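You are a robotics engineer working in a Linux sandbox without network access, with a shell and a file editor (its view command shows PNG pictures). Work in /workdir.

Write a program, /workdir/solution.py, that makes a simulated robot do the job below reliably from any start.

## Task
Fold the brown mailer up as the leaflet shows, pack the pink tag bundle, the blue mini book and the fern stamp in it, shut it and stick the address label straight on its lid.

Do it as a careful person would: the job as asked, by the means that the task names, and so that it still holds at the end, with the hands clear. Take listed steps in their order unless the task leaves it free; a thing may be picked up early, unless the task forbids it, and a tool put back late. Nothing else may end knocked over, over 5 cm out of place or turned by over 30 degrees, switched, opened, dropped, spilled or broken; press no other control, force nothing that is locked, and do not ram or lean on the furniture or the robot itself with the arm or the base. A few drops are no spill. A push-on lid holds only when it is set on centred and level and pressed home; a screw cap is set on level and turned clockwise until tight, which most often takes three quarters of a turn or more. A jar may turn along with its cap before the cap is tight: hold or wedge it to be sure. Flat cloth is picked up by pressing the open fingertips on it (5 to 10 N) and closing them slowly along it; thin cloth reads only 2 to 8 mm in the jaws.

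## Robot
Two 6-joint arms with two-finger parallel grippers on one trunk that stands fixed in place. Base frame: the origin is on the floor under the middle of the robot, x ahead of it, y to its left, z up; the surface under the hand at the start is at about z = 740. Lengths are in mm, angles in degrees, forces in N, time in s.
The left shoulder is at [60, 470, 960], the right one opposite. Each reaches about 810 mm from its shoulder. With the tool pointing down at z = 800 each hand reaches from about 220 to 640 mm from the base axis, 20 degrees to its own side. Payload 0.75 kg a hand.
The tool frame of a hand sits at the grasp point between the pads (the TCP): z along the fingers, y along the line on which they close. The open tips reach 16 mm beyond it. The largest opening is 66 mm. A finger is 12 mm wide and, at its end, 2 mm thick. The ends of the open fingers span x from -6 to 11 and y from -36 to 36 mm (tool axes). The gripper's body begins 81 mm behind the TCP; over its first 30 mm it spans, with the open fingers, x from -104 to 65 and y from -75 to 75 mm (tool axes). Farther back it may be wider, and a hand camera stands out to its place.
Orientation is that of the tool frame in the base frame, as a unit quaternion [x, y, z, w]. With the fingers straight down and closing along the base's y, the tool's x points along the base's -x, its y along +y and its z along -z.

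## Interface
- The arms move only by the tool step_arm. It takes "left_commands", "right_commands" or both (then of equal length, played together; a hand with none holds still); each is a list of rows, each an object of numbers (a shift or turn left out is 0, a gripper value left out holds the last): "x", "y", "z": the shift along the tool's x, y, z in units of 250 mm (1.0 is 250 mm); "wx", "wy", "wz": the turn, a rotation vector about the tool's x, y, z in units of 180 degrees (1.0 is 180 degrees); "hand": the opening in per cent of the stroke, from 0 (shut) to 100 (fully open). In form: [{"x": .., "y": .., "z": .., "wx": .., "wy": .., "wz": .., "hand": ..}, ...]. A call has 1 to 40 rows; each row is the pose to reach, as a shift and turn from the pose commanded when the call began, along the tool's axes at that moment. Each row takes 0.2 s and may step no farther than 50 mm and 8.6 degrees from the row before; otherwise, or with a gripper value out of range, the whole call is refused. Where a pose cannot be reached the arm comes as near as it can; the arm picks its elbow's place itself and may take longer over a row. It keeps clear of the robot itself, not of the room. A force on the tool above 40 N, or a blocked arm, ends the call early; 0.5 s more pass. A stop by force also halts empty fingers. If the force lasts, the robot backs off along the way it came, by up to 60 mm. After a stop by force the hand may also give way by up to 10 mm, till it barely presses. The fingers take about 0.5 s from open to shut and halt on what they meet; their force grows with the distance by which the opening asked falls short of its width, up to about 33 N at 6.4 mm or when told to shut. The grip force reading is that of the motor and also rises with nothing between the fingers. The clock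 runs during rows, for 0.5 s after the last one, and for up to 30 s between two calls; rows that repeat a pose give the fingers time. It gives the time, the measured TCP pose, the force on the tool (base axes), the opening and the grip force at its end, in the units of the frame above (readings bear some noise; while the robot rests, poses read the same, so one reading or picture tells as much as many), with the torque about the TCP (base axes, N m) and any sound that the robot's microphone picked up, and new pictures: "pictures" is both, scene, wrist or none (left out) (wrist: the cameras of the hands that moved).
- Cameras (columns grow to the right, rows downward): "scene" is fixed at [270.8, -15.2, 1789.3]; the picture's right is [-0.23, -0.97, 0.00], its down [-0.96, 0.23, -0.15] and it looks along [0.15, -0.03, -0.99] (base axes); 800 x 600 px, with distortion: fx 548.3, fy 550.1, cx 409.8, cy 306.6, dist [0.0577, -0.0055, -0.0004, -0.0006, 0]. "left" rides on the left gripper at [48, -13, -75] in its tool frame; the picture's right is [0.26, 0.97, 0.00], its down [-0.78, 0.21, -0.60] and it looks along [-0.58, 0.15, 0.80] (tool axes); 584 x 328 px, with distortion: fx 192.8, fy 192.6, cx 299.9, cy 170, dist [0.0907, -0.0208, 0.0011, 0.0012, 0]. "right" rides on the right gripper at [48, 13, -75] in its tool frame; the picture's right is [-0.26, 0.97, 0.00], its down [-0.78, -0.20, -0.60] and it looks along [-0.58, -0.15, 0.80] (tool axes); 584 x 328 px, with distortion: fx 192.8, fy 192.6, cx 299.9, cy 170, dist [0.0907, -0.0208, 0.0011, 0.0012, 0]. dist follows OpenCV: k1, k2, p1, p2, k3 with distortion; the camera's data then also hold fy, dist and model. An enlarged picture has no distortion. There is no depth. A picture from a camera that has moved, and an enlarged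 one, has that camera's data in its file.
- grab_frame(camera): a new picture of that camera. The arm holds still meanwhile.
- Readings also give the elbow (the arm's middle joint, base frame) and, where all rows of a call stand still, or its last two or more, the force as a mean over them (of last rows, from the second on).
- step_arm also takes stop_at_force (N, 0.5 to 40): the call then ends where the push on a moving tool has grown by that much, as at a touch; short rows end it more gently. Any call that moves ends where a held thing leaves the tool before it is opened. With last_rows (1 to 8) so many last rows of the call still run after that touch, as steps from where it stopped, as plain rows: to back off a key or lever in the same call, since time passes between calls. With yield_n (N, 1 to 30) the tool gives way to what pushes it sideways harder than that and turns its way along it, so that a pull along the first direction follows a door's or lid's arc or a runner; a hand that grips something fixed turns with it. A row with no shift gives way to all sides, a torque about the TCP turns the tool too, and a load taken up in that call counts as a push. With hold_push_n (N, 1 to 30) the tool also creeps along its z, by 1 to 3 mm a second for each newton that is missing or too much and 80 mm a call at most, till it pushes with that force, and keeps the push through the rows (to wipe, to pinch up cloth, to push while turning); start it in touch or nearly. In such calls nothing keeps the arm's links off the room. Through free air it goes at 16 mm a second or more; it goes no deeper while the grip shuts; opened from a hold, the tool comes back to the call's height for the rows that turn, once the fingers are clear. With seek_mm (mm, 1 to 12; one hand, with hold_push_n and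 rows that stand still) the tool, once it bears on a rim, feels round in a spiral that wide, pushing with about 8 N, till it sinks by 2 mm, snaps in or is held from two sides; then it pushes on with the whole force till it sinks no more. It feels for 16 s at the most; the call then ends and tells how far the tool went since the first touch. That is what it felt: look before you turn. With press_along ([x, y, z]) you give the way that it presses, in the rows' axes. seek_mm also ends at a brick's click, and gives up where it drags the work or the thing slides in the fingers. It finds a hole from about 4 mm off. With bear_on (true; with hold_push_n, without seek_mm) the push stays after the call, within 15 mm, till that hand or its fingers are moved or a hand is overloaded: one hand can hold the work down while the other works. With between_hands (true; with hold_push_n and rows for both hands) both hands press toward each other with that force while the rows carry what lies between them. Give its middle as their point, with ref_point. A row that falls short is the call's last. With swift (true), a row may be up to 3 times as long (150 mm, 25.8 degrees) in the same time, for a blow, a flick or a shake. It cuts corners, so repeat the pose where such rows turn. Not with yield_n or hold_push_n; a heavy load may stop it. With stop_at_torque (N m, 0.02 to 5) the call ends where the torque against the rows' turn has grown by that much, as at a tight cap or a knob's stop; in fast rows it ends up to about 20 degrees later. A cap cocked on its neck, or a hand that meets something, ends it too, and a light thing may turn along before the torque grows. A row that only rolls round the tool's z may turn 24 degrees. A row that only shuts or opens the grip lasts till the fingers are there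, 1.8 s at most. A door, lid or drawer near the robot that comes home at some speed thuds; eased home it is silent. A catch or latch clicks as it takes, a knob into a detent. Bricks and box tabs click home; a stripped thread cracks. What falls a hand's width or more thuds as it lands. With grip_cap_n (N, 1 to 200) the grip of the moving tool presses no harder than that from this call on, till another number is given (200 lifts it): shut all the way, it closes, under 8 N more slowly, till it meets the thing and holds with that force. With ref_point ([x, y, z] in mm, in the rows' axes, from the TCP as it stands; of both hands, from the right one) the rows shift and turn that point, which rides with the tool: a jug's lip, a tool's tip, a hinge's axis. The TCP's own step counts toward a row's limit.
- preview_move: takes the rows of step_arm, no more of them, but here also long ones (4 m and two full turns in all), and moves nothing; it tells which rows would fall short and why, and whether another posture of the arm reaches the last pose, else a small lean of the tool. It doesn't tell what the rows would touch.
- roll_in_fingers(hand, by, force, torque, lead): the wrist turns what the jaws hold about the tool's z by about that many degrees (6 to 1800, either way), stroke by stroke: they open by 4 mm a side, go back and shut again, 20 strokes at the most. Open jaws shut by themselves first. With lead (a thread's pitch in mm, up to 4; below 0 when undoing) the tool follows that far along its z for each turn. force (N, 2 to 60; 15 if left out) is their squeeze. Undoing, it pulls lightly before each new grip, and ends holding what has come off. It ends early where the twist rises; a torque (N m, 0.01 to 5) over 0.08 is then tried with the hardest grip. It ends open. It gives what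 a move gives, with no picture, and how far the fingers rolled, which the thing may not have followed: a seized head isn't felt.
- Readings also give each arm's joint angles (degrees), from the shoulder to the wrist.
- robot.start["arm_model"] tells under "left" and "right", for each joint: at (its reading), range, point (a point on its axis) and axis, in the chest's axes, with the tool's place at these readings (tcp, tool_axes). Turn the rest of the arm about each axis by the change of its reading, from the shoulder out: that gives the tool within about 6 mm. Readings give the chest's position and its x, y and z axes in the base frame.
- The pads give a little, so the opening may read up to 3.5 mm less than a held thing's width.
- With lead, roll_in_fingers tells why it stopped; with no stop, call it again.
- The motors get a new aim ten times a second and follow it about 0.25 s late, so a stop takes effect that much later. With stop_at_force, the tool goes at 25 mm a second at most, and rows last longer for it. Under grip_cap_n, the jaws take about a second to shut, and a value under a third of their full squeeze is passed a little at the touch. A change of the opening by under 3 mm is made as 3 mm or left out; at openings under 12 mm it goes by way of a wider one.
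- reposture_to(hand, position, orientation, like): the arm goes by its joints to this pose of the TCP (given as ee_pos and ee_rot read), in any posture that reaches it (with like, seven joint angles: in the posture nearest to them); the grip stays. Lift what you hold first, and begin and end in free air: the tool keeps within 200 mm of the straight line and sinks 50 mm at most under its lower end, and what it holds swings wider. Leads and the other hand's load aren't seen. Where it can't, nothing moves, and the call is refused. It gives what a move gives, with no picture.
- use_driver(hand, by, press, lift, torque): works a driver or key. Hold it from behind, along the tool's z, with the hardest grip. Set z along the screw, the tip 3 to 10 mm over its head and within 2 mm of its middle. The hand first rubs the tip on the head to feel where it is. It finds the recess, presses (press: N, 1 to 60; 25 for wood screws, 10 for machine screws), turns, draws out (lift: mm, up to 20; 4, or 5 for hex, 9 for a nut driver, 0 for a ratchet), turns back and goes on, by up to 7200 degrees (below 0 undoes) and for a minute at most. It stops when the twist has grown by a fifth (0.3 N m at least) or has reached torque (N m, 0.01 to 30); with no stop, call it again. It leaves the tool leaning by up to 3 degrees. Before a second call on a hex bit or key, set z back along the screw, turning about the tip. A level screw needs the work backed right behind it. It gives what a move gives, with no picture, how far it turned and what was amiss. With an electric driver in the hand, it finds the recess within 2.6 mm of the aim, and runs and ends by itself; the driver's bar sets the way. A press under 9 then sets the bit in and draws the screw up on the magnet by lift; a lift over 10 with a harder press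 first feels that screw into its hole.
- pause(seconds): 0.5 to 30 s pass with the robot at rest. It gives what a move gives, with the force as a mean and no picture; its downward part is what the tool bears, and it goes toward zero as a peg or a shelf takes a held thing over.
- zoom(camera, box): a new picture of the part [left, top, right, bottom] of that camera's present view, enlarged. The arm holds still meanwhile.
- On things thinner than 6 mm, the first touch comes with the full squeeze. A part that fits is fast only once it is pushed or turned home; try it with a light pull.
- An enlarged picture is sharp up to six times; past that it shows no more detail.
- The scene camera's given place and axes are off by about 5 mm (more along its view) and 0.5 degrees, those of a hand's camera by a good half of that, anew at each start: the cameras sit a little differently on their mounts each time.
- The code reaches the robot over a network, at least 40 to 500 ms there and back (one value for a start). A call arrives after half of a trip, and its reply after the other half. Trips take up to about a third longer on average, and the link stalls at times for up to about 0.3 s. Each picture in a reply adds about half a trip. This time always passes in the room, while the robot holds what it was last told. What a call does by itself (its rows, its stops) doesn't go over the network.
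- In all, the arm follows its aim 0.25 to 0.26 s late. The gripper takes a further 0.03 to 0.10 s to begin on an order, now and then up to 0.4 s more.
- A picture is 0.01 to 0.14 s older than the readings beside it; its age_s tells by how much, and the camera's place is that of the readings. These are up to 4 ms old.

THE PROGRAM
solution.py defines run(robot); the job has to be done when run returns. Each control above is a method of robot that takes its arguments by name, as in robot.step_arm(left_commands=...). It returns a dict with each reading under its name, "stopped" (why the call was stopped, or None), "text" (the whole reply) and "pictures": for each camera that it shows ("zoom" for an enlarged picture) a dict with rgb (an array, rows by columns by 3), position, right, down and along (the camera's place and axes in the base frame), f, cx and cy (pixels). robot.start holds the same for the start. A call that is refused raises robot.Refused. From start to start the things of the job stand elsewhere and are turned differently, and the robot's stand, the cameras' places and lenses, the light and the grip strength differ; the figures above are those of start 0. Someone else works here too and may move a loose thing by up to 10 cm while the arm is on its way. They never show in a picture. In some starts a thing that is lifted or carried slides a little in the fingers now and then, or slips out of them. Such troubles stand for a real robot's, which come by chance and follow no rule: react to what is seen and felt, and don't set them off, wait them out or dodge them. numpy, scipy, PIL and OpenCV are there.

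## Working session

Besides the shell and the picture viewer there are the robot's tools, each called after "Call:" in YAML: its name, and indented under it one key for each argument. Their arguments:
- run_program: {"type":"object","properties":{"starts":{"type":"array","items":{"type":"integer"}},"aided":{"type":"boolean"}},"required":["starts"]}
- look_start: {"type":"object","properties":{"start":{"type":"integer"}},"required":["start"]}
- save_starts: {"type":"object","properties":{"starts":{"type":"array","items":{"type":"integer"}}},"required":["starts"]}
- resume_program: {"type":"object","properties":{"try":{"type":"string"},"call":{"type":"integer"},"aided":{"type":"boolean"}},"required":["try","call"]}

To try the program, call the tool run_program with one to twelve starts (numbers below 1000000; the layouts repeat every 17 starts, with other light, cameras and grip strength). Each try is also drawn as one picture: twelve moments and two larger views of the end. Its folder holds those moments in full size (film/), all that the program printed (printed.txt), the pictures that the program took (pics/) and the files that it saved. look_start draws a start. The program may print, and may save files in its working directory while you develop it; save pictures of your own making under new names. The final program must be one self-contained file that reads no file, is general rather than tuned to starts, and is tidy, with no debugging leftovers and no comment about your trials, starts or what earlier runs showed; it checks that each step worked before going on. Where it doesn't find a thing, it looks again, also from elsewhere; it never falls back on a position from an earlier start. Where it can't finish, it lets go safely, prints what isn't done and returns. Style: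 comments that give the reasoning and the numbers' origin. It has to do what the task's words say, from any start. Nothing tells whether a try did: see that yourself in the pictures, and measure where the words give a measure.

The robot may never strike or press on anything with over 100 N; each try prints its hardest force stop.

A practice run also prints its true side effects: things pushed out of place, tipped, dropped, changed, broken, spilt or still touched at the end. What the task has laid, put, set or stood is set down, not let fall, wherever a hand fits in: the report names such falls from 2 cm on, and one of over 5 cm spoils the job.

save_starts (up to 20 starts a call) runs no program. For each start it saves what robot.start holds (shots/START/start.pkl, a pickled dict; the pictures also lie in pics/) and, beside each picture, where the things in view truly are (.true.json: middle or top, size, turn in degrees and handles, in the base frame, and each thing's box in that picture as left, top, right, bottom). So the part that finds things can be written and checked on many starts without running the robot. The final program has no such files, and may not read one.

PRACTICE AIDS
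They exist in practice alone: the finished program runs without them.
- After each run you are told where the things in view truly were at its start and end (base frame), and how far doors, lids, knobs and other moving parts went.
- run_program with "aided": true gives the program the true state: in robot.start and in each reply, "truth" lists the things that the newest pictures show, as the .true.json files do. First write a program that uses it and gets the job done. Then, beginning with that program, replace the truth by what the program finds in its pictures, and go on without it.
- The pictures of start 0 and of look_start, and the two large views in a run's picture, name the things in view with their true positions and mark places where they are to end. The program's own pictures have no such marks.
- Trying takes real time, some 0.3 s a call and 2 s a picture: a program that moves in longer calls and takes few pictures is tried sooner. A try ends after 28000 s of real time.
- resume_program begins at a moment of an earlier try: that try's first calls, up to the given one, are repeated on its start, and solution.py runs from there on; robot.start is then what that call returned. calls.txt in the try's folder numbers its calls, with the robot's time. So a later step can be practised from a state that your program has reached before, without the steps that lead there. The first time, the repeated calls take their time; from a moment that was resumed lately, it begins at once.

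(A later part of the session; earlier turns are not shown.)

```bash
cd /workdir; ls; ls runs 2>/dev/null | tail -30; cat p.sh; wc -l src/*.py dev.py
```

```text
__pycache__
dev.py
e.py
ed.py
ev.py
ev2.py
g.py
k.py
lib1.py
ls_looks.py
mk.sh
mk_mock.sh
mock.py
old
p.sh
pics
q.sh
runs
shots
solution.py
src
start0
t1.py
t10.py
t2.py
t3.py
t4.py
t5.py
t6.py
t60.py
t61.py
t62.py
t63.py
t64.py
t65.py
t66.py
t67.py
t7.py
t8.py
t9.py
util.py
v.py
view
x1.py
x2.py
052_start4
052_start7
052_start9
053_start0
054_start0
055_start0
055_start11
055_start2
055_start9
056_start9
057_start9
058_start9
059_start2
060_start2
061_start13
061_start14
061_start4
061_start7
063_start1
063_start10
063_start12
063_start13
063_start14
063_start15
063_start16
063_start3
063_start5
063_start6
063_start7
063_start8
d=$(ls -d runs/${1}* | tail -1); echo $d; grep -v '^$' $d/printed.txt | cut -c1-${2:-260}
    59 src/a_base.py
   175 src/b_model.py
    63 src/c_view.py
   284 src/d_arm.py
   150 src/e_fit.py
    71 src/f_survey.py
    83 src/g_things.py
   198 src/g_track.py
   272 src/h_bench.py
   390 src/i_fold.py
   308 src/j_pack.py
   185 dev.py
  2238 total
```

```bash
cd /workdir; cat src/a_base.py src/b_model.py src/d_arm.py
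```

```text
import re

import numpy as np
import cv2
from scipy.spatial.transform import Rotation as Rot

X, Y, Z = np.eye(3)
TABLE = 740.0           # height of the table top, from the task


def vec(*x):
    return np.array(x, float)


def unit(v):
    v = np.asarray(v, float)
    return v / np.linalg.norm(v)


def turn(rotvec):
    """Rotation matrix of a rotation vector in degrees."""
    return cv2.Rodrigues(np.radians(np.asarray(rotvec, float)))[0]


def turn_of(R):
    """Rotation vector of a matrix, in degrees."""
    return np.degrees(Rot.from_matrix(R).as_rotvec())


def axes(z, y):
    """Tool orientation with the fingers along z, closing as nearly as possible along y."""
    z = unit(z)
    y = unit(np.asarray(y, float) - z * np.dot(y, z))
    return np.column_stack([np.cross(y, z), y, z])


def cosd(a):
    return np.cos(np.radians(a))


def sind(a):
    return np.sin(np.radians(a))


def wrap(a, period=360.0):
    return (a + period / 2) % period - period / 2


def outside(beyond):
    """Distances from a square corner of points that lie this far beyond its two sides; below zero within."""
    return np.where(beyond.max(1) > 0, np.hypot(*np.maximum(beyond, 0).T), beyond.max(1))


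def pointing(heading, tilt, roll=0.0):
    """Tool axes for fingers that point to this compass heading, tilt degrees below the level.

    With no roll the jaws close on a level line and the camera hangs under the hand.
    """
    return turn(Z * heading) @ turn(Y * (tilt - 90)) @ np.diag([-1.0, 1, -1]) @ turn(Z * roll)


# ---------------------------------------------------------------- the mailer
# Mailer axes: u from the front wall to the back wall, v to the left, w up from the table;
# the origin is under the middle of the bottom. Measures are those of the flat blank, in mm.
CARD = 3.0


def mirrored(half):
    return half + [(u, -v) for u, v in reversed(half)]


def build_panels():
    """name: (parent, point on the crease, axis of folding, outline), parents first."""
    panels = {
        'bottom': (None, (0, 0), Z, mirrored([(-61.5, 93.3), (61.5, 93.3)])),
        'front': ('bottom', (-61.5, 0), Y, mirrored(
            [(-61.5, 90), (-134, 90), (-134, 11), (-127, 8), (-124, 2)])),
        'back': ('bottom', (61.5, 0), -Y, mirrored([(61.5, 90), (134.5, 90)])),
        'lid': ('back', (134.5, 0), -Y, mirrored([(134.5, 82), (255, 82)])),
        'flap': ('lid', (255, 0), -Y, mirrored(
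            [(255, 77), (300, 77), (310, 74.3), (317.3, 67), (320, 57)])),
    }
    ear = [(65.3, 89.7), (65.5, 143), (69.5, 146.5), (116.6, 146.5), (130.1, 122.2), (133, 89.7)]
    wing = [(137.3, 81.7), (139.5, 92), (143.7, 101.9), (156.4, 117.8), (171, 131.8),
            (187.9, 145.2), (224.9, 145.2), (246.4, 81.7)]
    for s, n in ((1, 'L'), (-1, 'R')):
        def side(points, su=1):
            return [(su * u, s * v) for u, v in points]
        panels['front ear ' + n] = ('front', (0, s * 89.7), s * X, side(ear, -1))
        panels['back ear ' + n] = ('back', (0, s * 89.7), s * X, side(ear))
        panels['wing ' + n] = ('lid', (0, s * 81.7), s * X, side(wing))
        panels['outer ' + n] = ('bottom', (0, s * 93.3), s * X, side(
            [(-62.7, 93.3), (-62.7, 166.5), (62.7, 166.5), (62.7, 93.3)]))
        panels['top ' + n] = ('outer ' + n, (0, s * 166.5), s * X, side(
            [(-59.3, 166.5), (-59.3, 173.1), (59.3, 173.1), (59.3, 166.5)]))
        panels['inner ' + n] = ('top ' + n, (0, s * 173.1), s * X, side(
            [(-59.3, 173.1), (-56.1, 243.4), (-44, 243.4), (-43, 246.4), (-23, 246.4), (-22, 243.4),
             (22, 243.4), (23, 246.4), (43, 246.4), (44, 243.4), (56.1, 243.4), (59.3, 173.1)]))
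    return panels


PANELS = build_panels()
NAMES = list(PANELS)
SLOTS = [[(su * u, sv * v) for u, v in ((20, 84.4), (45.4, 84.4), (45.4, 89.2), (20, 89.2))]
         for su in (1, -1) for sv in (1, -1)]


def flat_cell(u, v):
    """Row and column of a point of the blank in FLAT, whose cells are half a millimetre wide."""
    return (np.clip(np.rint(2 * (u + 150)), 0, 979).astype(int),
            np.clip(np.rint(2 * (v + 260)), 0, 1039).astype(int))


def build_flat():
    flat = np.full((980, 1040), -1, np.int16)
    shapes = [(i, p[3]) for i, p in enumerate(PANELS.values())] + [(-1, s) for s in SLOTS]
    for i, outline in shapes:
        row, col = flat_cell(*np.array(outline, float).T)
        cv2.fillPoly(flat, [np.column_stack([col, row]).astype(np.int32)], i)
    return flat


FLAT = build_flat()     # which panel each point of the blank belongs to


def build_rims(step=4.0):
    """Points along each panel's cut edges and its own crease: panel, place, outward normal, whether cut."""
    rims = []
    shapes = [(i, p[3]) for i, p in enumerate(PANELS.values())] + [(0, s) for s in SLOTS]
    for i, outline in shapes:
        outline = np.array(outline, float)
        for a, b in zip(outline, np.roll(outline, -1, 0)):
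            length = np.linalg.norm(b - a)
            count = int(length / step) if length > 7 else 0
            for k in range(count):
                p = a + (b - a) * (k + 0.5) / count
                n = vec(a[1] - b[1], b[0] - a[0]) / length
                if FLAT[flat_cell(*(p - 1.2 * n))] != i:
                    n = -n
                beyond = FLAT[flat_cell(*(p + 1.2 * n))]
                if beyond < i:
                    rims.append((i, *p, *n, beyond < 0))
    rims = np.array(rims)
    zero = np.zeros(len(rims))
    return (rims[:, 0].astype(int), np.column_stack([rims[:, 1:3], zero + CARD / 2]),
            np.column_stack([rims[:, 3:5], zero]), rims[:, 5] > 0)


RIM_PANEL, RIM_POINT, RIM_NORMAL, RIM_CUT = build_rims()


class Mailer:
    """Where the mailer lies and how far each crease is folded, in degrees."""

    def __init__(self, x, y, yaw, folds=None):
        self.x, self.y, self.yaw = x, y, yaw
        self.folds = {name: 0.0 for name in NAMES}
        self.folds.update(folds or {})

    def copy(self, folds=None):
        return Mailer(self.x, self.y, self.yaw, {**self.folds, **(folds or {})})

    @property
    def R(self):
        return turn(Z * self.yaw)

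    def at(self, u, v, w):
        return vec(self.x, self.y, TABLE) + self.R @ vec(u, v, w)

    def local(self, p):
        return (p - vec(self.x, self.y, TABLE)) @ self.R

    def apart(self, other):
        """How far the farthest corner of the bottom, 112 mm from its middle, is from the other's."""
        return np.hypot(self.x - other.x, self.y - other.y) + 112 * np.radians(abs(self.yaw - other.yaw))

    def frames(self):
        """Per panel, the turn and shift that take its points from the flat blank to the room."""
        frames = {}
        for name, (parent, crease, axis, _) in PANELS.items():
            if parent is None:
                frames[name] = (self.R, vec(self.x, self.y, TABLE))
            else:
                R, t = frames[parent]
                Q, c = turn(axis * self.folds[name]), vec(*crease, CARD / 2)
                frames[name] = (R @ Q, t + R @ (c - Q @ c))
        return (np.array([f[0] for f in frames.values()]), np.array([f[1] for f in frames.values()]))

    def point(self, name, u, v, w=CARD / 2):
        """Where a point of the flat blank now is."""
        Rs, ts = self.frames()
        i = NAMES.index(name)
        return Rs[i] @ vec(u, v, w) + ts[i]

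    def outline(self):
        """Points along all edges and creases."""
        Rs, ts = self.frames()
        return np.einsum('nij,nj->ni', Rs[RIM_PANEL], RIM_POINT) + ts[RIM_PANEL]


def covered(frames, eye, points, depth=1.0):
    """Whether card lies on the line from the eye through each point, short of depth times its distance."""
    Rs, ts = frames
    start, along = np.einsum('pi,pij->pj', eye - ts, Rs)[:, None] - CARD / 2 * Z, (points - eye) @ Rs
    s = (1.2 * np.sign(start[..., 2]) - start[..., 2]) / (along[..., 2] + 1e-9)
    panel = FLAT[flat_cell(start[..., 0] + s * along[..., 0], start[..., 1] + s * along[..., 1])]
    return ((panel == np.arange(len(Rs))[:, None]) & (s > 0) & (s < depth)).any(0)


# ---------------------------------------------------------------- the other things
# Length, width and height, largest first: the order in which they stack.
ITEMS = {'pink tag bundle': (95, 50, 16), 'blue mini book': (76, 54, 16), 'fern stamp': (60, 40, 17)}
SIZES = {**ITEMS, 'label': (90, 60, 0), 'feeder': (112, 118, 75)}
LABEL_PLACE = -20       # the leaflet shows the label this far to the right of the lid's middle
LID_TOP = 75            # height of the shut mailer
HOME = (366, -20, 0)    # where both hands can work all round the built box


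class Thing:
    """A block: its middle, the heading of its long side, and its size."""

    def __init__(self, centre, yaw, size):
        self.centre, self.yaw, self.size = np.array(centre, float), yaw, np.array(size, float)

    def at(self, u, v, w=0):
        return self.centre + turn(Z * self.yaw) @ vec(u, v, w)

    def corners(self, margin=0):
        return np.array([self.at(*(self.size / 2 + margin) * (u, v, w))
                         for u in (1, -1) for v in (1, -1) for w in (1, -1)])

    def gap(self, points):
        """How near these points come to the thing, as seen from above."""
        return outside(np.abs((points - self.centre) @ turn(Z * self.yaw))[:, :2] - self.size[:2] / 2).min()


# ---------------------------------------------------------------- arms
JOINTS = [0, 1, 3, 4, 5, 6]     # of the seven readings, the third is not a joint
TIP = vec(2, 0, 16)             # middle of the shut fingertips, in tool axes
JAW = 0.33                      # how far each fingertip is from that middle, for one per cent of opening
FREE = np.zeros(3)              # no push
STIFFNESS = vec(0.9, 4.6, 4.0, 0.3, 1.2, 0.2)       # of the joints, N m for each degree
PLATFORM = vec(185, 833)        # x and z of the front top edge of the slab that the arms stand on
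# Points on the hand's outline, in tool axes: the fingers' rail, the camera and the knob opposite, the wrist.
HAND = np.array([(x, y, z) for xs, ys, zs in (((-22, 22), range(-75, 76, 15), (-81, -111)),
                                              ((-104, -60, 65), (-28, 28), (-81, -111)),
                                              ((-38, 38), (-38, 38), range(-240, -119, 20)))
                 for x in xs for y in ys for z in zs])


class Failed(Exception):
    """A step did not work."""


class Arm:
    """Kinematics of one arm. Joint angles are as the motors read them; poses are true ones."""

    def __init__(self, side, start):
        model = start['arm_model'][side]
        chest = vec(*start['chest position'])
        self.side, self.sign = side, 1 if side == 'left' else -1
        self.home = np.array(model['at'])[JOINTS]
        self.range = np.array(model['range'])[JOINTS]
        self.points = np.array(model['point'])[JOINTS] + chest
        self.axes = np.array([unit(a) for a in np.array(model['axis'])[JOINTS]])
        self.tool = (vec(*model['tcp']) + chest, Rot.from_matrix(np.array(model['tool_axes']).T).as_matrix())
        self.offsets = np.zeros(6)      # true joint angles less their readings
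        self.mount = np.zeros(6)        # turn and shift of the camera on its mount
        self.q = self.home.copy()       # last reading
        self.aim = self.home.copy()     # where the joints are meant to be
        self.told = self.tool           # the pose last commanded
        self.way = np.zeros(6)          # which way each joint last turned
        self.trim = np.zeros(6)         # what the model of the lag misses
        self.opening = 100.0
        self.push = FREE                # the force that the fingertips are to exert
        self.carrying = False

    def chain(self, q):
        """Joint axes, points on them and the tool pose for these angles."""
        R, t, joint_axes, points = np.eye(3), np.zeros(3), [], []
        for axis, point, angle in zip(self.axes, self.points, q - self.home):
            joint_axes.append(R @ axis)
            points.append(R @ point + t)
            Q = turn(axis * angle)
            t = t + R @ (point - Q @ point)
            R = R @ Q
        return np.array(joint_axes), np.array(points), R @ self.tool[0] + t, R @ self.tool[1]

    def pose(self, q=None):
        """True place of the fingertips' middle and the tool's axes."""
        _, _, p, R = self.chain((self.q if q is None else q) + self.offsets)
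        return p + R @ TIP, R

    def miss(self):
        """From where the fingertips are meant to be to where they are."""
        return self.pose()[0] - self.pose(self.aim)[0]

    def solve(self, tip, R, q):
        """Joint angles near q for this pose, or None if it is out of reach."""
        q = q + self.offsets
        for _ in range(40):
            joint_axes, points, p, now = self.chain(q)
            p = p + now @ TIP
            miss = np.r_[tip - p, 200 * np.radians(turn_of(R @ now.T))]
            if np.abs(miss).max() < 0.02:
                return q - self.offsets
            J = np.vstack([np.cross(joint_axes, p - points).T, 200 * joint_axes.T])
            step = np.degrees(np.linalg.solve(J.T @ J + 4 * np.eye(6), J.T @ miss))
            q = q + step * min(1, 20 / np.abs(step).max())
        return None

    def postures(self, tip, R):
        """All elbow-up joint angles within the joints' ranges that give this pose."""
        wrist = tip - 216 * R[:, 2] - self.points[1]
        heading = np.degrees(np.arctan2(wrist[1], wrist[0])) * self.axes[0][2]
        found = []
        for roll in (0, 90, 180, -90):
            q = self.solve(tip, R, vec(heading, 25, 90, roll, 50, 0))
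            if q is not None:
                q = wrap(q)
                for c in (q, wrap(q * vec(1, 1, 1, 1, -1, 1) + vec(0, 0, 0, 180, 0, 180))):
                    c = self.solve(tip, R, c)
                    if c is not None and self.margin(c) > 0:
                        found.append(c)
                break
        return found

    def room(self, q, poses):
        """The least margin on the way from q through these poses; below zero if one is out of reach.

        A wrist that is nearly straight counts as a small margin, since its joints spin there.
        """
        least = self.margin(q)
        for tip, R, *_ in poses:
            start, now = self.pose(q)
            for part in (0.25, 0.5, 0.75, 1):
                q = self.solve(start + (tip - start) * part, turn(turn_of(R @ now.T) * part) @ now, q)
                if q is None:
                    return -99
                least = min(least, self.margin(q), abs(q[4]) / 2)
        return least

    def posture_for(self, poses):
        """A rating, and the posture at the first pose that leaves the most room for the others."""
        return max(((min(self.room(q, poses[1:]), 15) - abs(q[3]) / 100 + (q[4] > 0), q)
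                    for q in self.postures(*poses[0][:2])), key=lambda option: option[0], default=(-99, None))

    def choose(self, choices, poses):
        """The first of the choices whose poses leave some room, else the one that leaves the most."""
        return max(choices, key=lambda choice: min(self.posture_for(poses(choice))[0], 6))

    def margin(self, q):
        """Degrees left to the nearest end of a joint's range; the elbow locks straight near 11."""
        return min((q - self.range[:, 0]).min(), (self.range[:, 1] - q).min(), q[2] - 20)

    def headroom(self, q):
        """How near the hand is to the platform, in truth or as the robot reckons it from its readings."""
        points = np.vstack([p + HAND @ R.T for _, _, p, R in (self.chain(q), self.chain(q + self.offsets))])
        return outside(points[:, ::2] - PLATFORM).min()

    def lag(self, q):
        """How far each joint sags under the arm's weight, and how far friction holds it back.

        The links weigh about 0.8, 0.9 and 0.85 kg; the joints give 0.15 degrees for each N m.
        """
        joint_axes, points, p, R = self.chain(q)
        torque = np.zeros(6)
        for kg, centre, joints in ((0.8, 0.45 * points[1] + 0.55 * points[2], 2),
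                                   (0.9, (points[2] + points[4]) / 2, 3),
                                   (0.85, p + R @ vec(8, 0, -120), 6)):
            moments = np.cross(centre - points[:joints], -0.00981 * kg * Z)
            torque[:joints] += np.sum(moments * joint_axes[:joints], 1)
        return 0.15 * torque, vec(0.3, 0.24, 0.25, 0.25, 0.17, 0.35) + 0.07 * np.abs(torque)

    def order(self, q):
        """The pose to command so that the joints come to rest at q, exerting self.push."""
        change = q - self.aim
        # Below 0.04 degrees a joint is not worth dragging through its band of friction.
        self.way = np.where(np.abs(change) > 0.04, np.sign(change), self.way)
        self.aim = q
        sag, band = self.lag(q)
        joint_axes, points, p, R = self.chain(q)
        strain = np.cross(joint_axes, p + R @ TIP - points) @ self.push / 1000 / STIFFNESS
        return self.chain(q - sag + self.way * band + strain + self.trim)[2:]

    def halted(self):
        """A stop makes the pose of that moment the commanded one, and the arm then sags from it."""
        sag, band = self.lag(self.q)
        self.told = self.chain(self.q - sag + np.clip(sag, -band, band))[2:]
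        self.aim, self.way, self.push = self.q, np.sign(sag), FREE


class Robot:
    """Both arms, moved by waypoints (fingertip place, tool axes, opening in per cent, push)."""

    def __init__(self, link):
        self.link = link
        self.left, self.right = self.arms = [Arm(side, link.start) for side in ('left', 'right')]
        self.clicks = 0
        self.note(link.start)

    def note(self, reply):
        self.reply = reply
        self.clicks += sum(line.count('click') for line in reply['text'].split('\n') if line.startswith('heard'))
        for arm in self.arms:
            arm.q = np.array(reply[arm.side + '_joint angles'])[JOINTS]
            arm.width = reply[arm.side + '_gripper_width']
            arm.force = vec(*reply[arm.side + '_contact_force'])
        return reply

    def wait(self, seconds):
        self.note(self.link.pause(seconds=seconds))

    def plan(self, paths, step, partly):
        """Joint angles and opening for each row, the hands passing their waypoints together."""
        state = {arm: (*arm.pose(arm.aim), arm.opening, arm.push) for arm in paths}
        rows = {arm: [] for arm in paths}
        q = {arm: arm.aim for arm in paths}
        for i in range(max(len(path) for path in paths.values())):
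            goal = {}
            for arm, path in paths.items():
                given = list(path[i]) if i < len(path) else []
                goal[arm] = [old if new is None else new for old, new in zip(state[arm], given + [None] * 4)]
            turns = {arm: turn_of(goal[arm][1] @ state[arm][1].T) for arm in paths}
            # Room is left below a row's limits of 50 mm and 8.6 degrees for the lag's sake.
            count = max(int(np.ceil(max(np.linalg.norm(goal[arm][0] - state[arm][0]) / step,
                                        np.linalg.norm(goal[arm][3] - state[arm][3]) / 3,
                                        np.linalg.norm(turns[arm]) / 5, 1) - 1e-6)) for arm in paths)
            for arm in paths:
                tip, R, _, push = state[arm]
                for part in np.arange(1, count + 1) / count:
                    q[arm] = arm.solve(tip + (goal[arm][0] - tip) * part, turn(turns[arm] * part) @ R, q[arm])
                    if q[arm] is None or arm.margin(q[arm]) < 0:
                        if partly:
                            return rows
                        raise Failed('the %s hand cannot reach %s' % (arm.side, np.round(goal[arm][0])))
                    rows[arm].append((q[arm], goal[arm][2], push + (goal[arm][3] - push) * part))
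            state = goal
        return rows

    def move(self, paths, step=25, partly=False, **options):
        """Play the waypoints of one hand or both, at most step mm a row; partly: as far as one hand can reach."""
        rows = self.plan(paths, step, partly)
        first, count = 0, len(next(iter(rows.values())))
        while first < count:
            commands = {}
            for arm in rows:
                p0, R0 = arm.told
                commands[arm.side + '_commands'] = lines = []
                for q, arm.opening, arm.push in rows[arm][first:first + 40]:
                    arm.told = p, R = arm.order(q)
                    numbers = np.r_[R0.T @ (p - p0) / 250, turn_of(R0.T @ R) / 180, arm.opening]
                    lines.append(dict(zip(('x', 'y', 'z', 'wx', 'wy', 'wz', 'hand'), map(float, numbers))))
            stopped = self.note(self.link.step_arm(**commands, **options))['stopped']
            if not stopped and 'out of reach' in self.reply['text']:
                # The robot ends a call short of its own body, and that pose becomes the commanded one.
                for arm in rows:
                    arm.aim = arm.q
                    arm.told = arm.order(arm.q)
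                if partly or all(np.linalg.norm(arm.pose()[0] - arm.pose(rows[arm][-1][0])[0]) < 12 for arm in rows):
                    return
                raise Failed('the robot is in its own way')
            if not stopped:
                first += 40
                continue
            for arm in rows:
                arm.halted()
            # Card that brushes both fingers counts as held; losing it is no reason to stop.
            row = re.search(r'row (\d+).*left the tool', stopped)
            if not row or any(arm.carrying for arm in rows):
                raise Failed(stopped)
            first += max(int(row.group(1)) - 1, 0)

    def swing(self, arm, tip, R, later=()):
        """Go by the joints, through free air, into a posture that leaves room for the later poses."""
        rating, q = arm.posture_for([(tip, R), *later])
        if rating < -2:
            raise Failed('the %s hand cannot reach its work' % arm.side)
        self.repose(arm, q)

    def repose(self, arm, q, splits=3):
        """Go to these joint angles; where the robot finds no way, go by way of their half."""
        start = arm.q
        arm.aim, arm.trim, arm.push = start, np.zeros(6), FREE
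        p, R = arm.order(q)
        try:
            self.note(self.link.reposture_to(hand=arm.side, position=p.tolist(), like=np.insert(q, 2, 0).tolist(),
                                             orientation=Rot.from_matrix(R).as_quat().tolist()))
            arm.told = p, R
        except self.link.Refused as refusal:
            arm.aim = start
            if not splits:
                raise Failed(str(refusal))
            self.repose(arm, (start + q) / 2, splits - 1)
            self.repose(arm, q, splits - 1)

    def settle(self, *arms, within=1.0):
        """Trim the command until the fingertips are where they are meant to be; gives what is left.

        A hand that does not come nearer is touching something, and its trim is taken back.
        """
        before = {arm: (np.inf, arm.trim) for arm in arms}
        for _ in range(3):
            paths = {}
            for arm, (last, trim) in list(before.items()):
                off = np.linalg.norm(arm.miss())
                if off > 0.8 * last and off > 3:
                    arm.trim, paths[arm] = trim, [()]
                    del before[arm]
                elif off > within:
                    before[arm], paths[arm] = (off, arm.trim), [arm.pose(arm.aim)]
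                    # A joint that was dragged to the end of its band shows what the model misses.
                    lag = np.where((arm.aim - arm.q) * arm.way > 0, arm.aim - arm.q, 0)
                    arm.trim, arm.aim = arm.trim + lag * min(1, 6 / off), arm.q
            if not paths:
                break
            self.move(paths)
        return max(np.linalg.norm(arm.miss()) for arm in arms)
```

```bash
cd /workdir; cat src/h_bench.py
```

```text
# ---------------------------------------------------------------- moves that all steps share
def lower_jaw(point, R):
    """Where the middle of the open fingertips is when the lower one of them is at this point."""
    return point + R[:, 1] * np.sign(R[2, 1]) * 100 * JAW


def named(part, arm):
    return part + (' L' if arm.sign > 0 else ' R')


def resistance(angle, length):
    """Moment in N mm with which a crease of this length resists its first folding."""
    return (0.45 * angle + 7) * length / 120


def overbend(rest):
    """How far to bend a crease, for some seconds, so that it springs back to this angle."""
    return rest / 0.64 + 8.3


class Site:
    """Where the mailer should lie for a step: near a given place, with these panels clear of the other things.

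    The hands need the rectangles low (u from, to, v from, to) free of all things, and high free of the feeder.
    """

    def __init__(self, things, near, panels, low=(), high=(), dxs=(-10, 0, 10)):
        def filled(rectangles):
            return [(u, v, 0) for u0, u1, v0, v1 in rectangles
                    for u in np.linspace(u0, u1, 6) for v in np.linspace(v0, v1, 9)]
        card = list(RIM_POINT[np.isin(RIM_PANEL, [NAMES.index(name) for name in panels])])
        card += [point * (0.5, 0.85, 1) for point in card[::3]]
        self.things, self.low, self.high = things, np.array(card + filled(low)), np.array(card + filled(low + high))
        x, y, yaw = near
        self.goal = min((Mailer(x + dx, y + dy, yaw) for dx in dxs for dy in range(-120, 121, 4)),
                        key=lambda place: abs(place.y - y) + 2 * abs(place.x - x) + 30 * self.crowding(place))

    def crowding(self, place):
        """By how much things are nearer than 18 mm. Nudging one that is to be packed matters the least."""
        def short(thing, points):
            return max(0, 18 - thing.gap(points @ place.R.T + place.at(0, 0, 0)))
        return sum(short(thing, self.low) / 2 if name in ITEMS else short(thing, self.high)
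                   for name, thing in self.things.items())

    def suits(self, place, slack):
        return place.apart(self.goal) < slack and self.crowding(place) < self.crowding(self.goal) + slack / 3


class Bench(Robot):
    """The robot together with what it knows of the things before it.

    Places are given in mailer axes as for the left hand, and are mirrored for the right one.
    """

    def __init__(self, link):
        super().__init__(link)
        self.cameras = {arm: Shot(link.start['pictures'][arm.side if arm else 'scene'], arm)
                        for arm in (None, *self.arms)}
        self.mailer, self.scene_error, self.things = None, np.zeros(6), {}
        self.locked, self.packed, self.stuck = set(), [], False
        self.bent = {name: 151 for name in NAMES}      # how far each crease was last overbent
        # A hand is 'away', 'watching', 'working', or holds the mailer in the way that is named here.
        self.duty = {arm: 'away' for arm in self.arms}

    def other(self, arm):
        return self.right if arm is self.left else self.left

    def at(self, arm, u, v, w):
        return self.mailer.at(u, arm.sign * v, w)

    def along(self, arm, u, v, w):
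        return self.mailer.R @ vec(u, arm.sign * v, w)

    def aim(self, arm, heading, tilt, roll=0):
        return self.mailer.R @ pointing(arm.sign * heading, tilt, arm.sign * roll)

    def panel(self, name, folds):
        """Turn and shift of a panel if these creases were folded so."""
        Rs, ts = self.mailer.copy(folds).frames()
        return Rs[NAMES.index(name)], ts[NAMES.index(name)]

    def aside(self, arm):
        """Free air beside the mailer, where the hand may swing round without sweeping over anything."""
        return vec(320, arm.sign * max(270, 290 + arm.sign * self.mailer.y), TABLE + 235)

    def enter(self, arm, poses, opening):
        """Make ready beside the mailer for work that passes through these poses."""
        self.release(arm)
        self.swing(arm, self.aside(arm), poses[0][1], poses)
        arm.opening, self.duty[arm] = opening, 'working'

    def leave(self, arm, *via):
        self.move({arm: [(arm.pose()[0], None, None, FREE), *[(p,) for p in via], (self.aside(arm),)]}, partly=True)
        self.duty[arm] = 'away'

    def grip(self, arm, force):
        """Shut the jaws; under a cap on their force this takes about a second."""
        self.move({arm: [(None, None, 0)] + [()] * 4}, grip_cap_n=force)

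    def ungrip(self, arm, opening):
        """Open the jaws, in a call of its own so that they are clear before the hand moves."""
        self.move({arm: [(None, None, opening, FREE), (), ()]}, grip_cap_n=200)

    def release(self, *arms):
        """Take these hands off the mailer if they are holding it."""
        for arm in arms:
            if self.duty[arm] in ('away', 'watching', 'working'):
                continue
            if self.duty[arm] in ('front wall', 'side wall'):
                self.move({arm: [(arm.pose()[0], None, None, FREE), ()]})
                self.ungrip(arm, 45)
            out = self.along(arm, 0, 30, 55) if self.duty[arm] == 'wall top' else 100 * Z
            self.leave(arm, arm.pose()[0] + out)

    def let_go(self):
        """After a mishap: open the working hands, draw them back along their fingers, and clear the table."""
        for arm in sorted(self.arms, key=lambda arm: self.duty[arm] != 'working'):
            if self.duty[arm] == 'working':
                arm.carrying = False
                tip, R = arm.pose()
                self.move({arm: [(tip, R, None, FREE)]})
                self.ungrip(arm, min(100, arm.width / (2 * JAW) + 30))
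                back = tip - 60 * R[:, 2] * (tip[2] < TABLE + 200)
                self.leave(arm, back, back + max(0, TABLE + 150 - back[2]) * Z)
            self.release(arm)

    def until(self, done, step, tries=4):
        """Repeat a step, which begins from whatever the cameras last showed, until its work is done."""
        trouble = 'no progress'
        for _ in range(tries):
            if done():
                return
            try:
                step()
            except Failed as failure:
                trouble = failure
                print('%s; letting go and looking again' % failure)
                self.let_go()
                if self.mailer:
                    self.look(self.mailer.folds)
        if not done():
            raise Failed(trouble)

    # ------------------------------------------------------------ looking
    def watch(self, arm):
        """Turn the hand's camera toward the mailer, with the fingers out of the way below it."""
        if self.duty[arm] == 'away':
            self.swing(arm, self.aside(arm), pointing(-78 * arm.sign, 16, 180))
            self.move({arm: [(None, None, 100)]})
            self.duty[arm] = 'watching'

    def shots(self, points):
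        """Enlarged pictures of these points, from the scene camera and from the hands that are free."""
        for arm in self.arms:
            self.watch(arm)
        return [close_up(self, arm, points) for arm in (None, *self.arms) if not arm or self.duty[arm] == 'watching']

    def look(self, expected=None):
        """Measure the mailer anew. The creases that are named have moved, probably to these angles."""
        self.mailer = track(self, self.mailer.copy(expected), list(expected or ()))

    def moved(self):
        """Look, and give up the step if the mailer is no longer where the hands took it to be."""
        before = self.mailer
        self.mailer = track(self, before, []).copy(before.folds)
        if self.mailer.apart(before) > 20:
            raise Failed('the mailer has moved')

    # ------------------------------------------------------------ holding
    def press(self, spots, force):
        """Set the shut fingertips of one hand or both down on the card: {arm: (point, tool axes)}."""
        # A leaning fingertip touches with its corner, 6 mm from its middle.
        low = {arm: point + 6 * abs(R[2, 0]) * Z for arm, (point, R) in spots.items()}
        for arm, (point, R) in spots.items():
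            self.enter(arm, [(point + 100 * Z, R), (point, R)], 0)
        self.move({arm: [(p + 100 * Z,), (p + 8 * Z,)] for arm, p in low.items()})
        self.settle(*spots)
        self.move({arm: [(p - Z,), (None, None, None, -force * Z)] for arm, p in low.items()}, step=4)

    def spot(self, arm, place, attitude=None, goal=None):
        """A point on the flat card and the tool's axes; by default the hand leans toward its shoulder."""
        point = self.at(arm, *place, CARD)
        if attitude:
            return point, self.aim(arm, *attitude)
        end = (goal or self.mailer).at(place[0], arm.sign * place[1], CARD)
        reach = point - arm.points[1]
        choices = [pointing(np.degrees(np.arctan2(reach[1], reach[0])), tilt) for tilt in (62, 70, 78, 86, 54)]
        return point, arm.choose(choices, lambda R: [(p, R) for p in (point + 100 * Z, point, end, end + 100 * Z)])

    def hold(self, arm, place, attitude=None, force=14):
        """Pin the card to the mat with one fingertip."""
        if self.duty[arm] != (place, force):
            self.press({arm: self.spot(arm, place, attitude)}, force)
            self.duty[arm] = (place, force)
            self.moved()

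    def carry(self, arm, goal):
        """Slide the box, one of whose walls is between the jaws, to the goal."""
        tip, R = arm.pose()
        self.move({arm: [(tip, R, 0, -2 * Z), (), ()]}, grip_cap_n=25)
        self.move({arm: [(goal.at(*self.mailer.local(tip)), goal.R @ self.mailer.R.T @ R), (), ()]}, step=8)
        self.mailer = goal.copy(self.mailer.folds)

    def clamp(self, arm, goal=None):
        """Pinch the front wall and bear down on it, which keeps the box from sliding and from turning."""
        if self.duty[arm] == 'front wall' and not goal:
            return
        tip, R = self.at(arm, -61.5, 36, 54), self.aim(arm, -90, 55, 180)
        self.enter(arm, [(tip + 70 * Z, R), (tip, R)], 50)
        self.move({arm: [(tip + 70 * Z,), (tip,)]})
        self.settle(arm)
        self.grip(arm, 25)
        if not 0.8 < arm.width < 7:
            raise Failed('the front wall is not between the jaws')
        if goal:
            self.carry(arm, goal)
        self.move({arm: [(None, None, None, -10 * Z), ()]})
        self.duty[arm] = 'front wall'
        self.moved()

    def steady(self, arm):
        """Bear down on the top of a side wall, the one place that the closing lid leaves free."""
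        if self.duty[arm] == 'wall top':
            return
        tip, R = self.at(arm, -22, 91, 77), self.aim(arm, -90, 58, 180)
        self.enter(arm, [(tip, R)], 60)
        self.move({arm: [(self.at(arm, -22, 125, 130),), (tip + 8 * Z,)]})
        self.settle(arm)
        self.move({arm: [(tip,), (None, None, None, -10 * Z), ()]}, step=4)
        self.duty[arm] = 'wall top'
        self.moved()

    # ------------------------------------------------------------ placing
    def slide(self, goal):
        """Slide the blank toward the goal under two fingertips, which grip card better than card grips the mat."""
        start = self.mailer
        # The back ears are far from the robot's platform; once they are up, the side strips serve.
        spot = ((98, 116), None) if start.folds['back'] < 10 else ((30, 152), (-90, 60))
        self.press({arm: self.spot(arm, *spot, goal) for arm in self.arms}, 4)
        paths, ends = {}, {}
        for arm in self.arms:
            place = (*start.local(arm.pose()[0])[:2], arm.pose(arm.aim)[0][2] - TABLE)
            way = [Mailer(start.x + t * (goal.x - start.x), start.y + t * (goal.y - start.y),
                          start.yaw + t * (goal.yaw - start.yaw)).at(*place) for t in (0.02, 0.25, 0.5, 0.75, 1)]
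            paths[arm] = [(p, None, None, 2.5 * unit(way[-1] - way[0]) - 4 * Z) for p in way] + [()]
            ends[arm] = way[-1]
        self.move(paths, step=6)
        for _ in range(3):
            short = {arm: (ends[arm] - arm.pose()[0]) * vec(1, 1, 0) for arm in self.arms}
            if max(map(np.linalg.norm, short.values())) < 3:
                break
            self.move({arm: [(arm.pose(arm.aim)[0] + short[arm],), ()] for arm in self.arms}, step=4)
        self.mailer = goal.copy(start.folds)
        self.move({arm: [(arm.pose()[0], None, None, FREE), (arm.pose()[0] + 100 * Z,), (self.aside(arm),)]
                   for arm in self.arms})
        self.duty = {arm: 'away' for arm in self.arms}

    def place(self, site, slack):
        """Bring the mailer to the site, unless it is near enough already."""
        def once():
            raised = [arm for arm in self.arms if self.mailer.folds[named('outer', arm)] > 10]
            if raised:
                self.release(*self.arms)
                self.clamp(next(arm for arm in self.arms if arm in self.locked or arm not in raised), site.goal)
                self.release(*self.arms)
            else:
                self.slide(site.goal)
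            self.look()
        if not site.suits(self.mailer, slack):
            self.until(lambda: site.suits(self.mailer, 0.7 * slack), once, 5)
```

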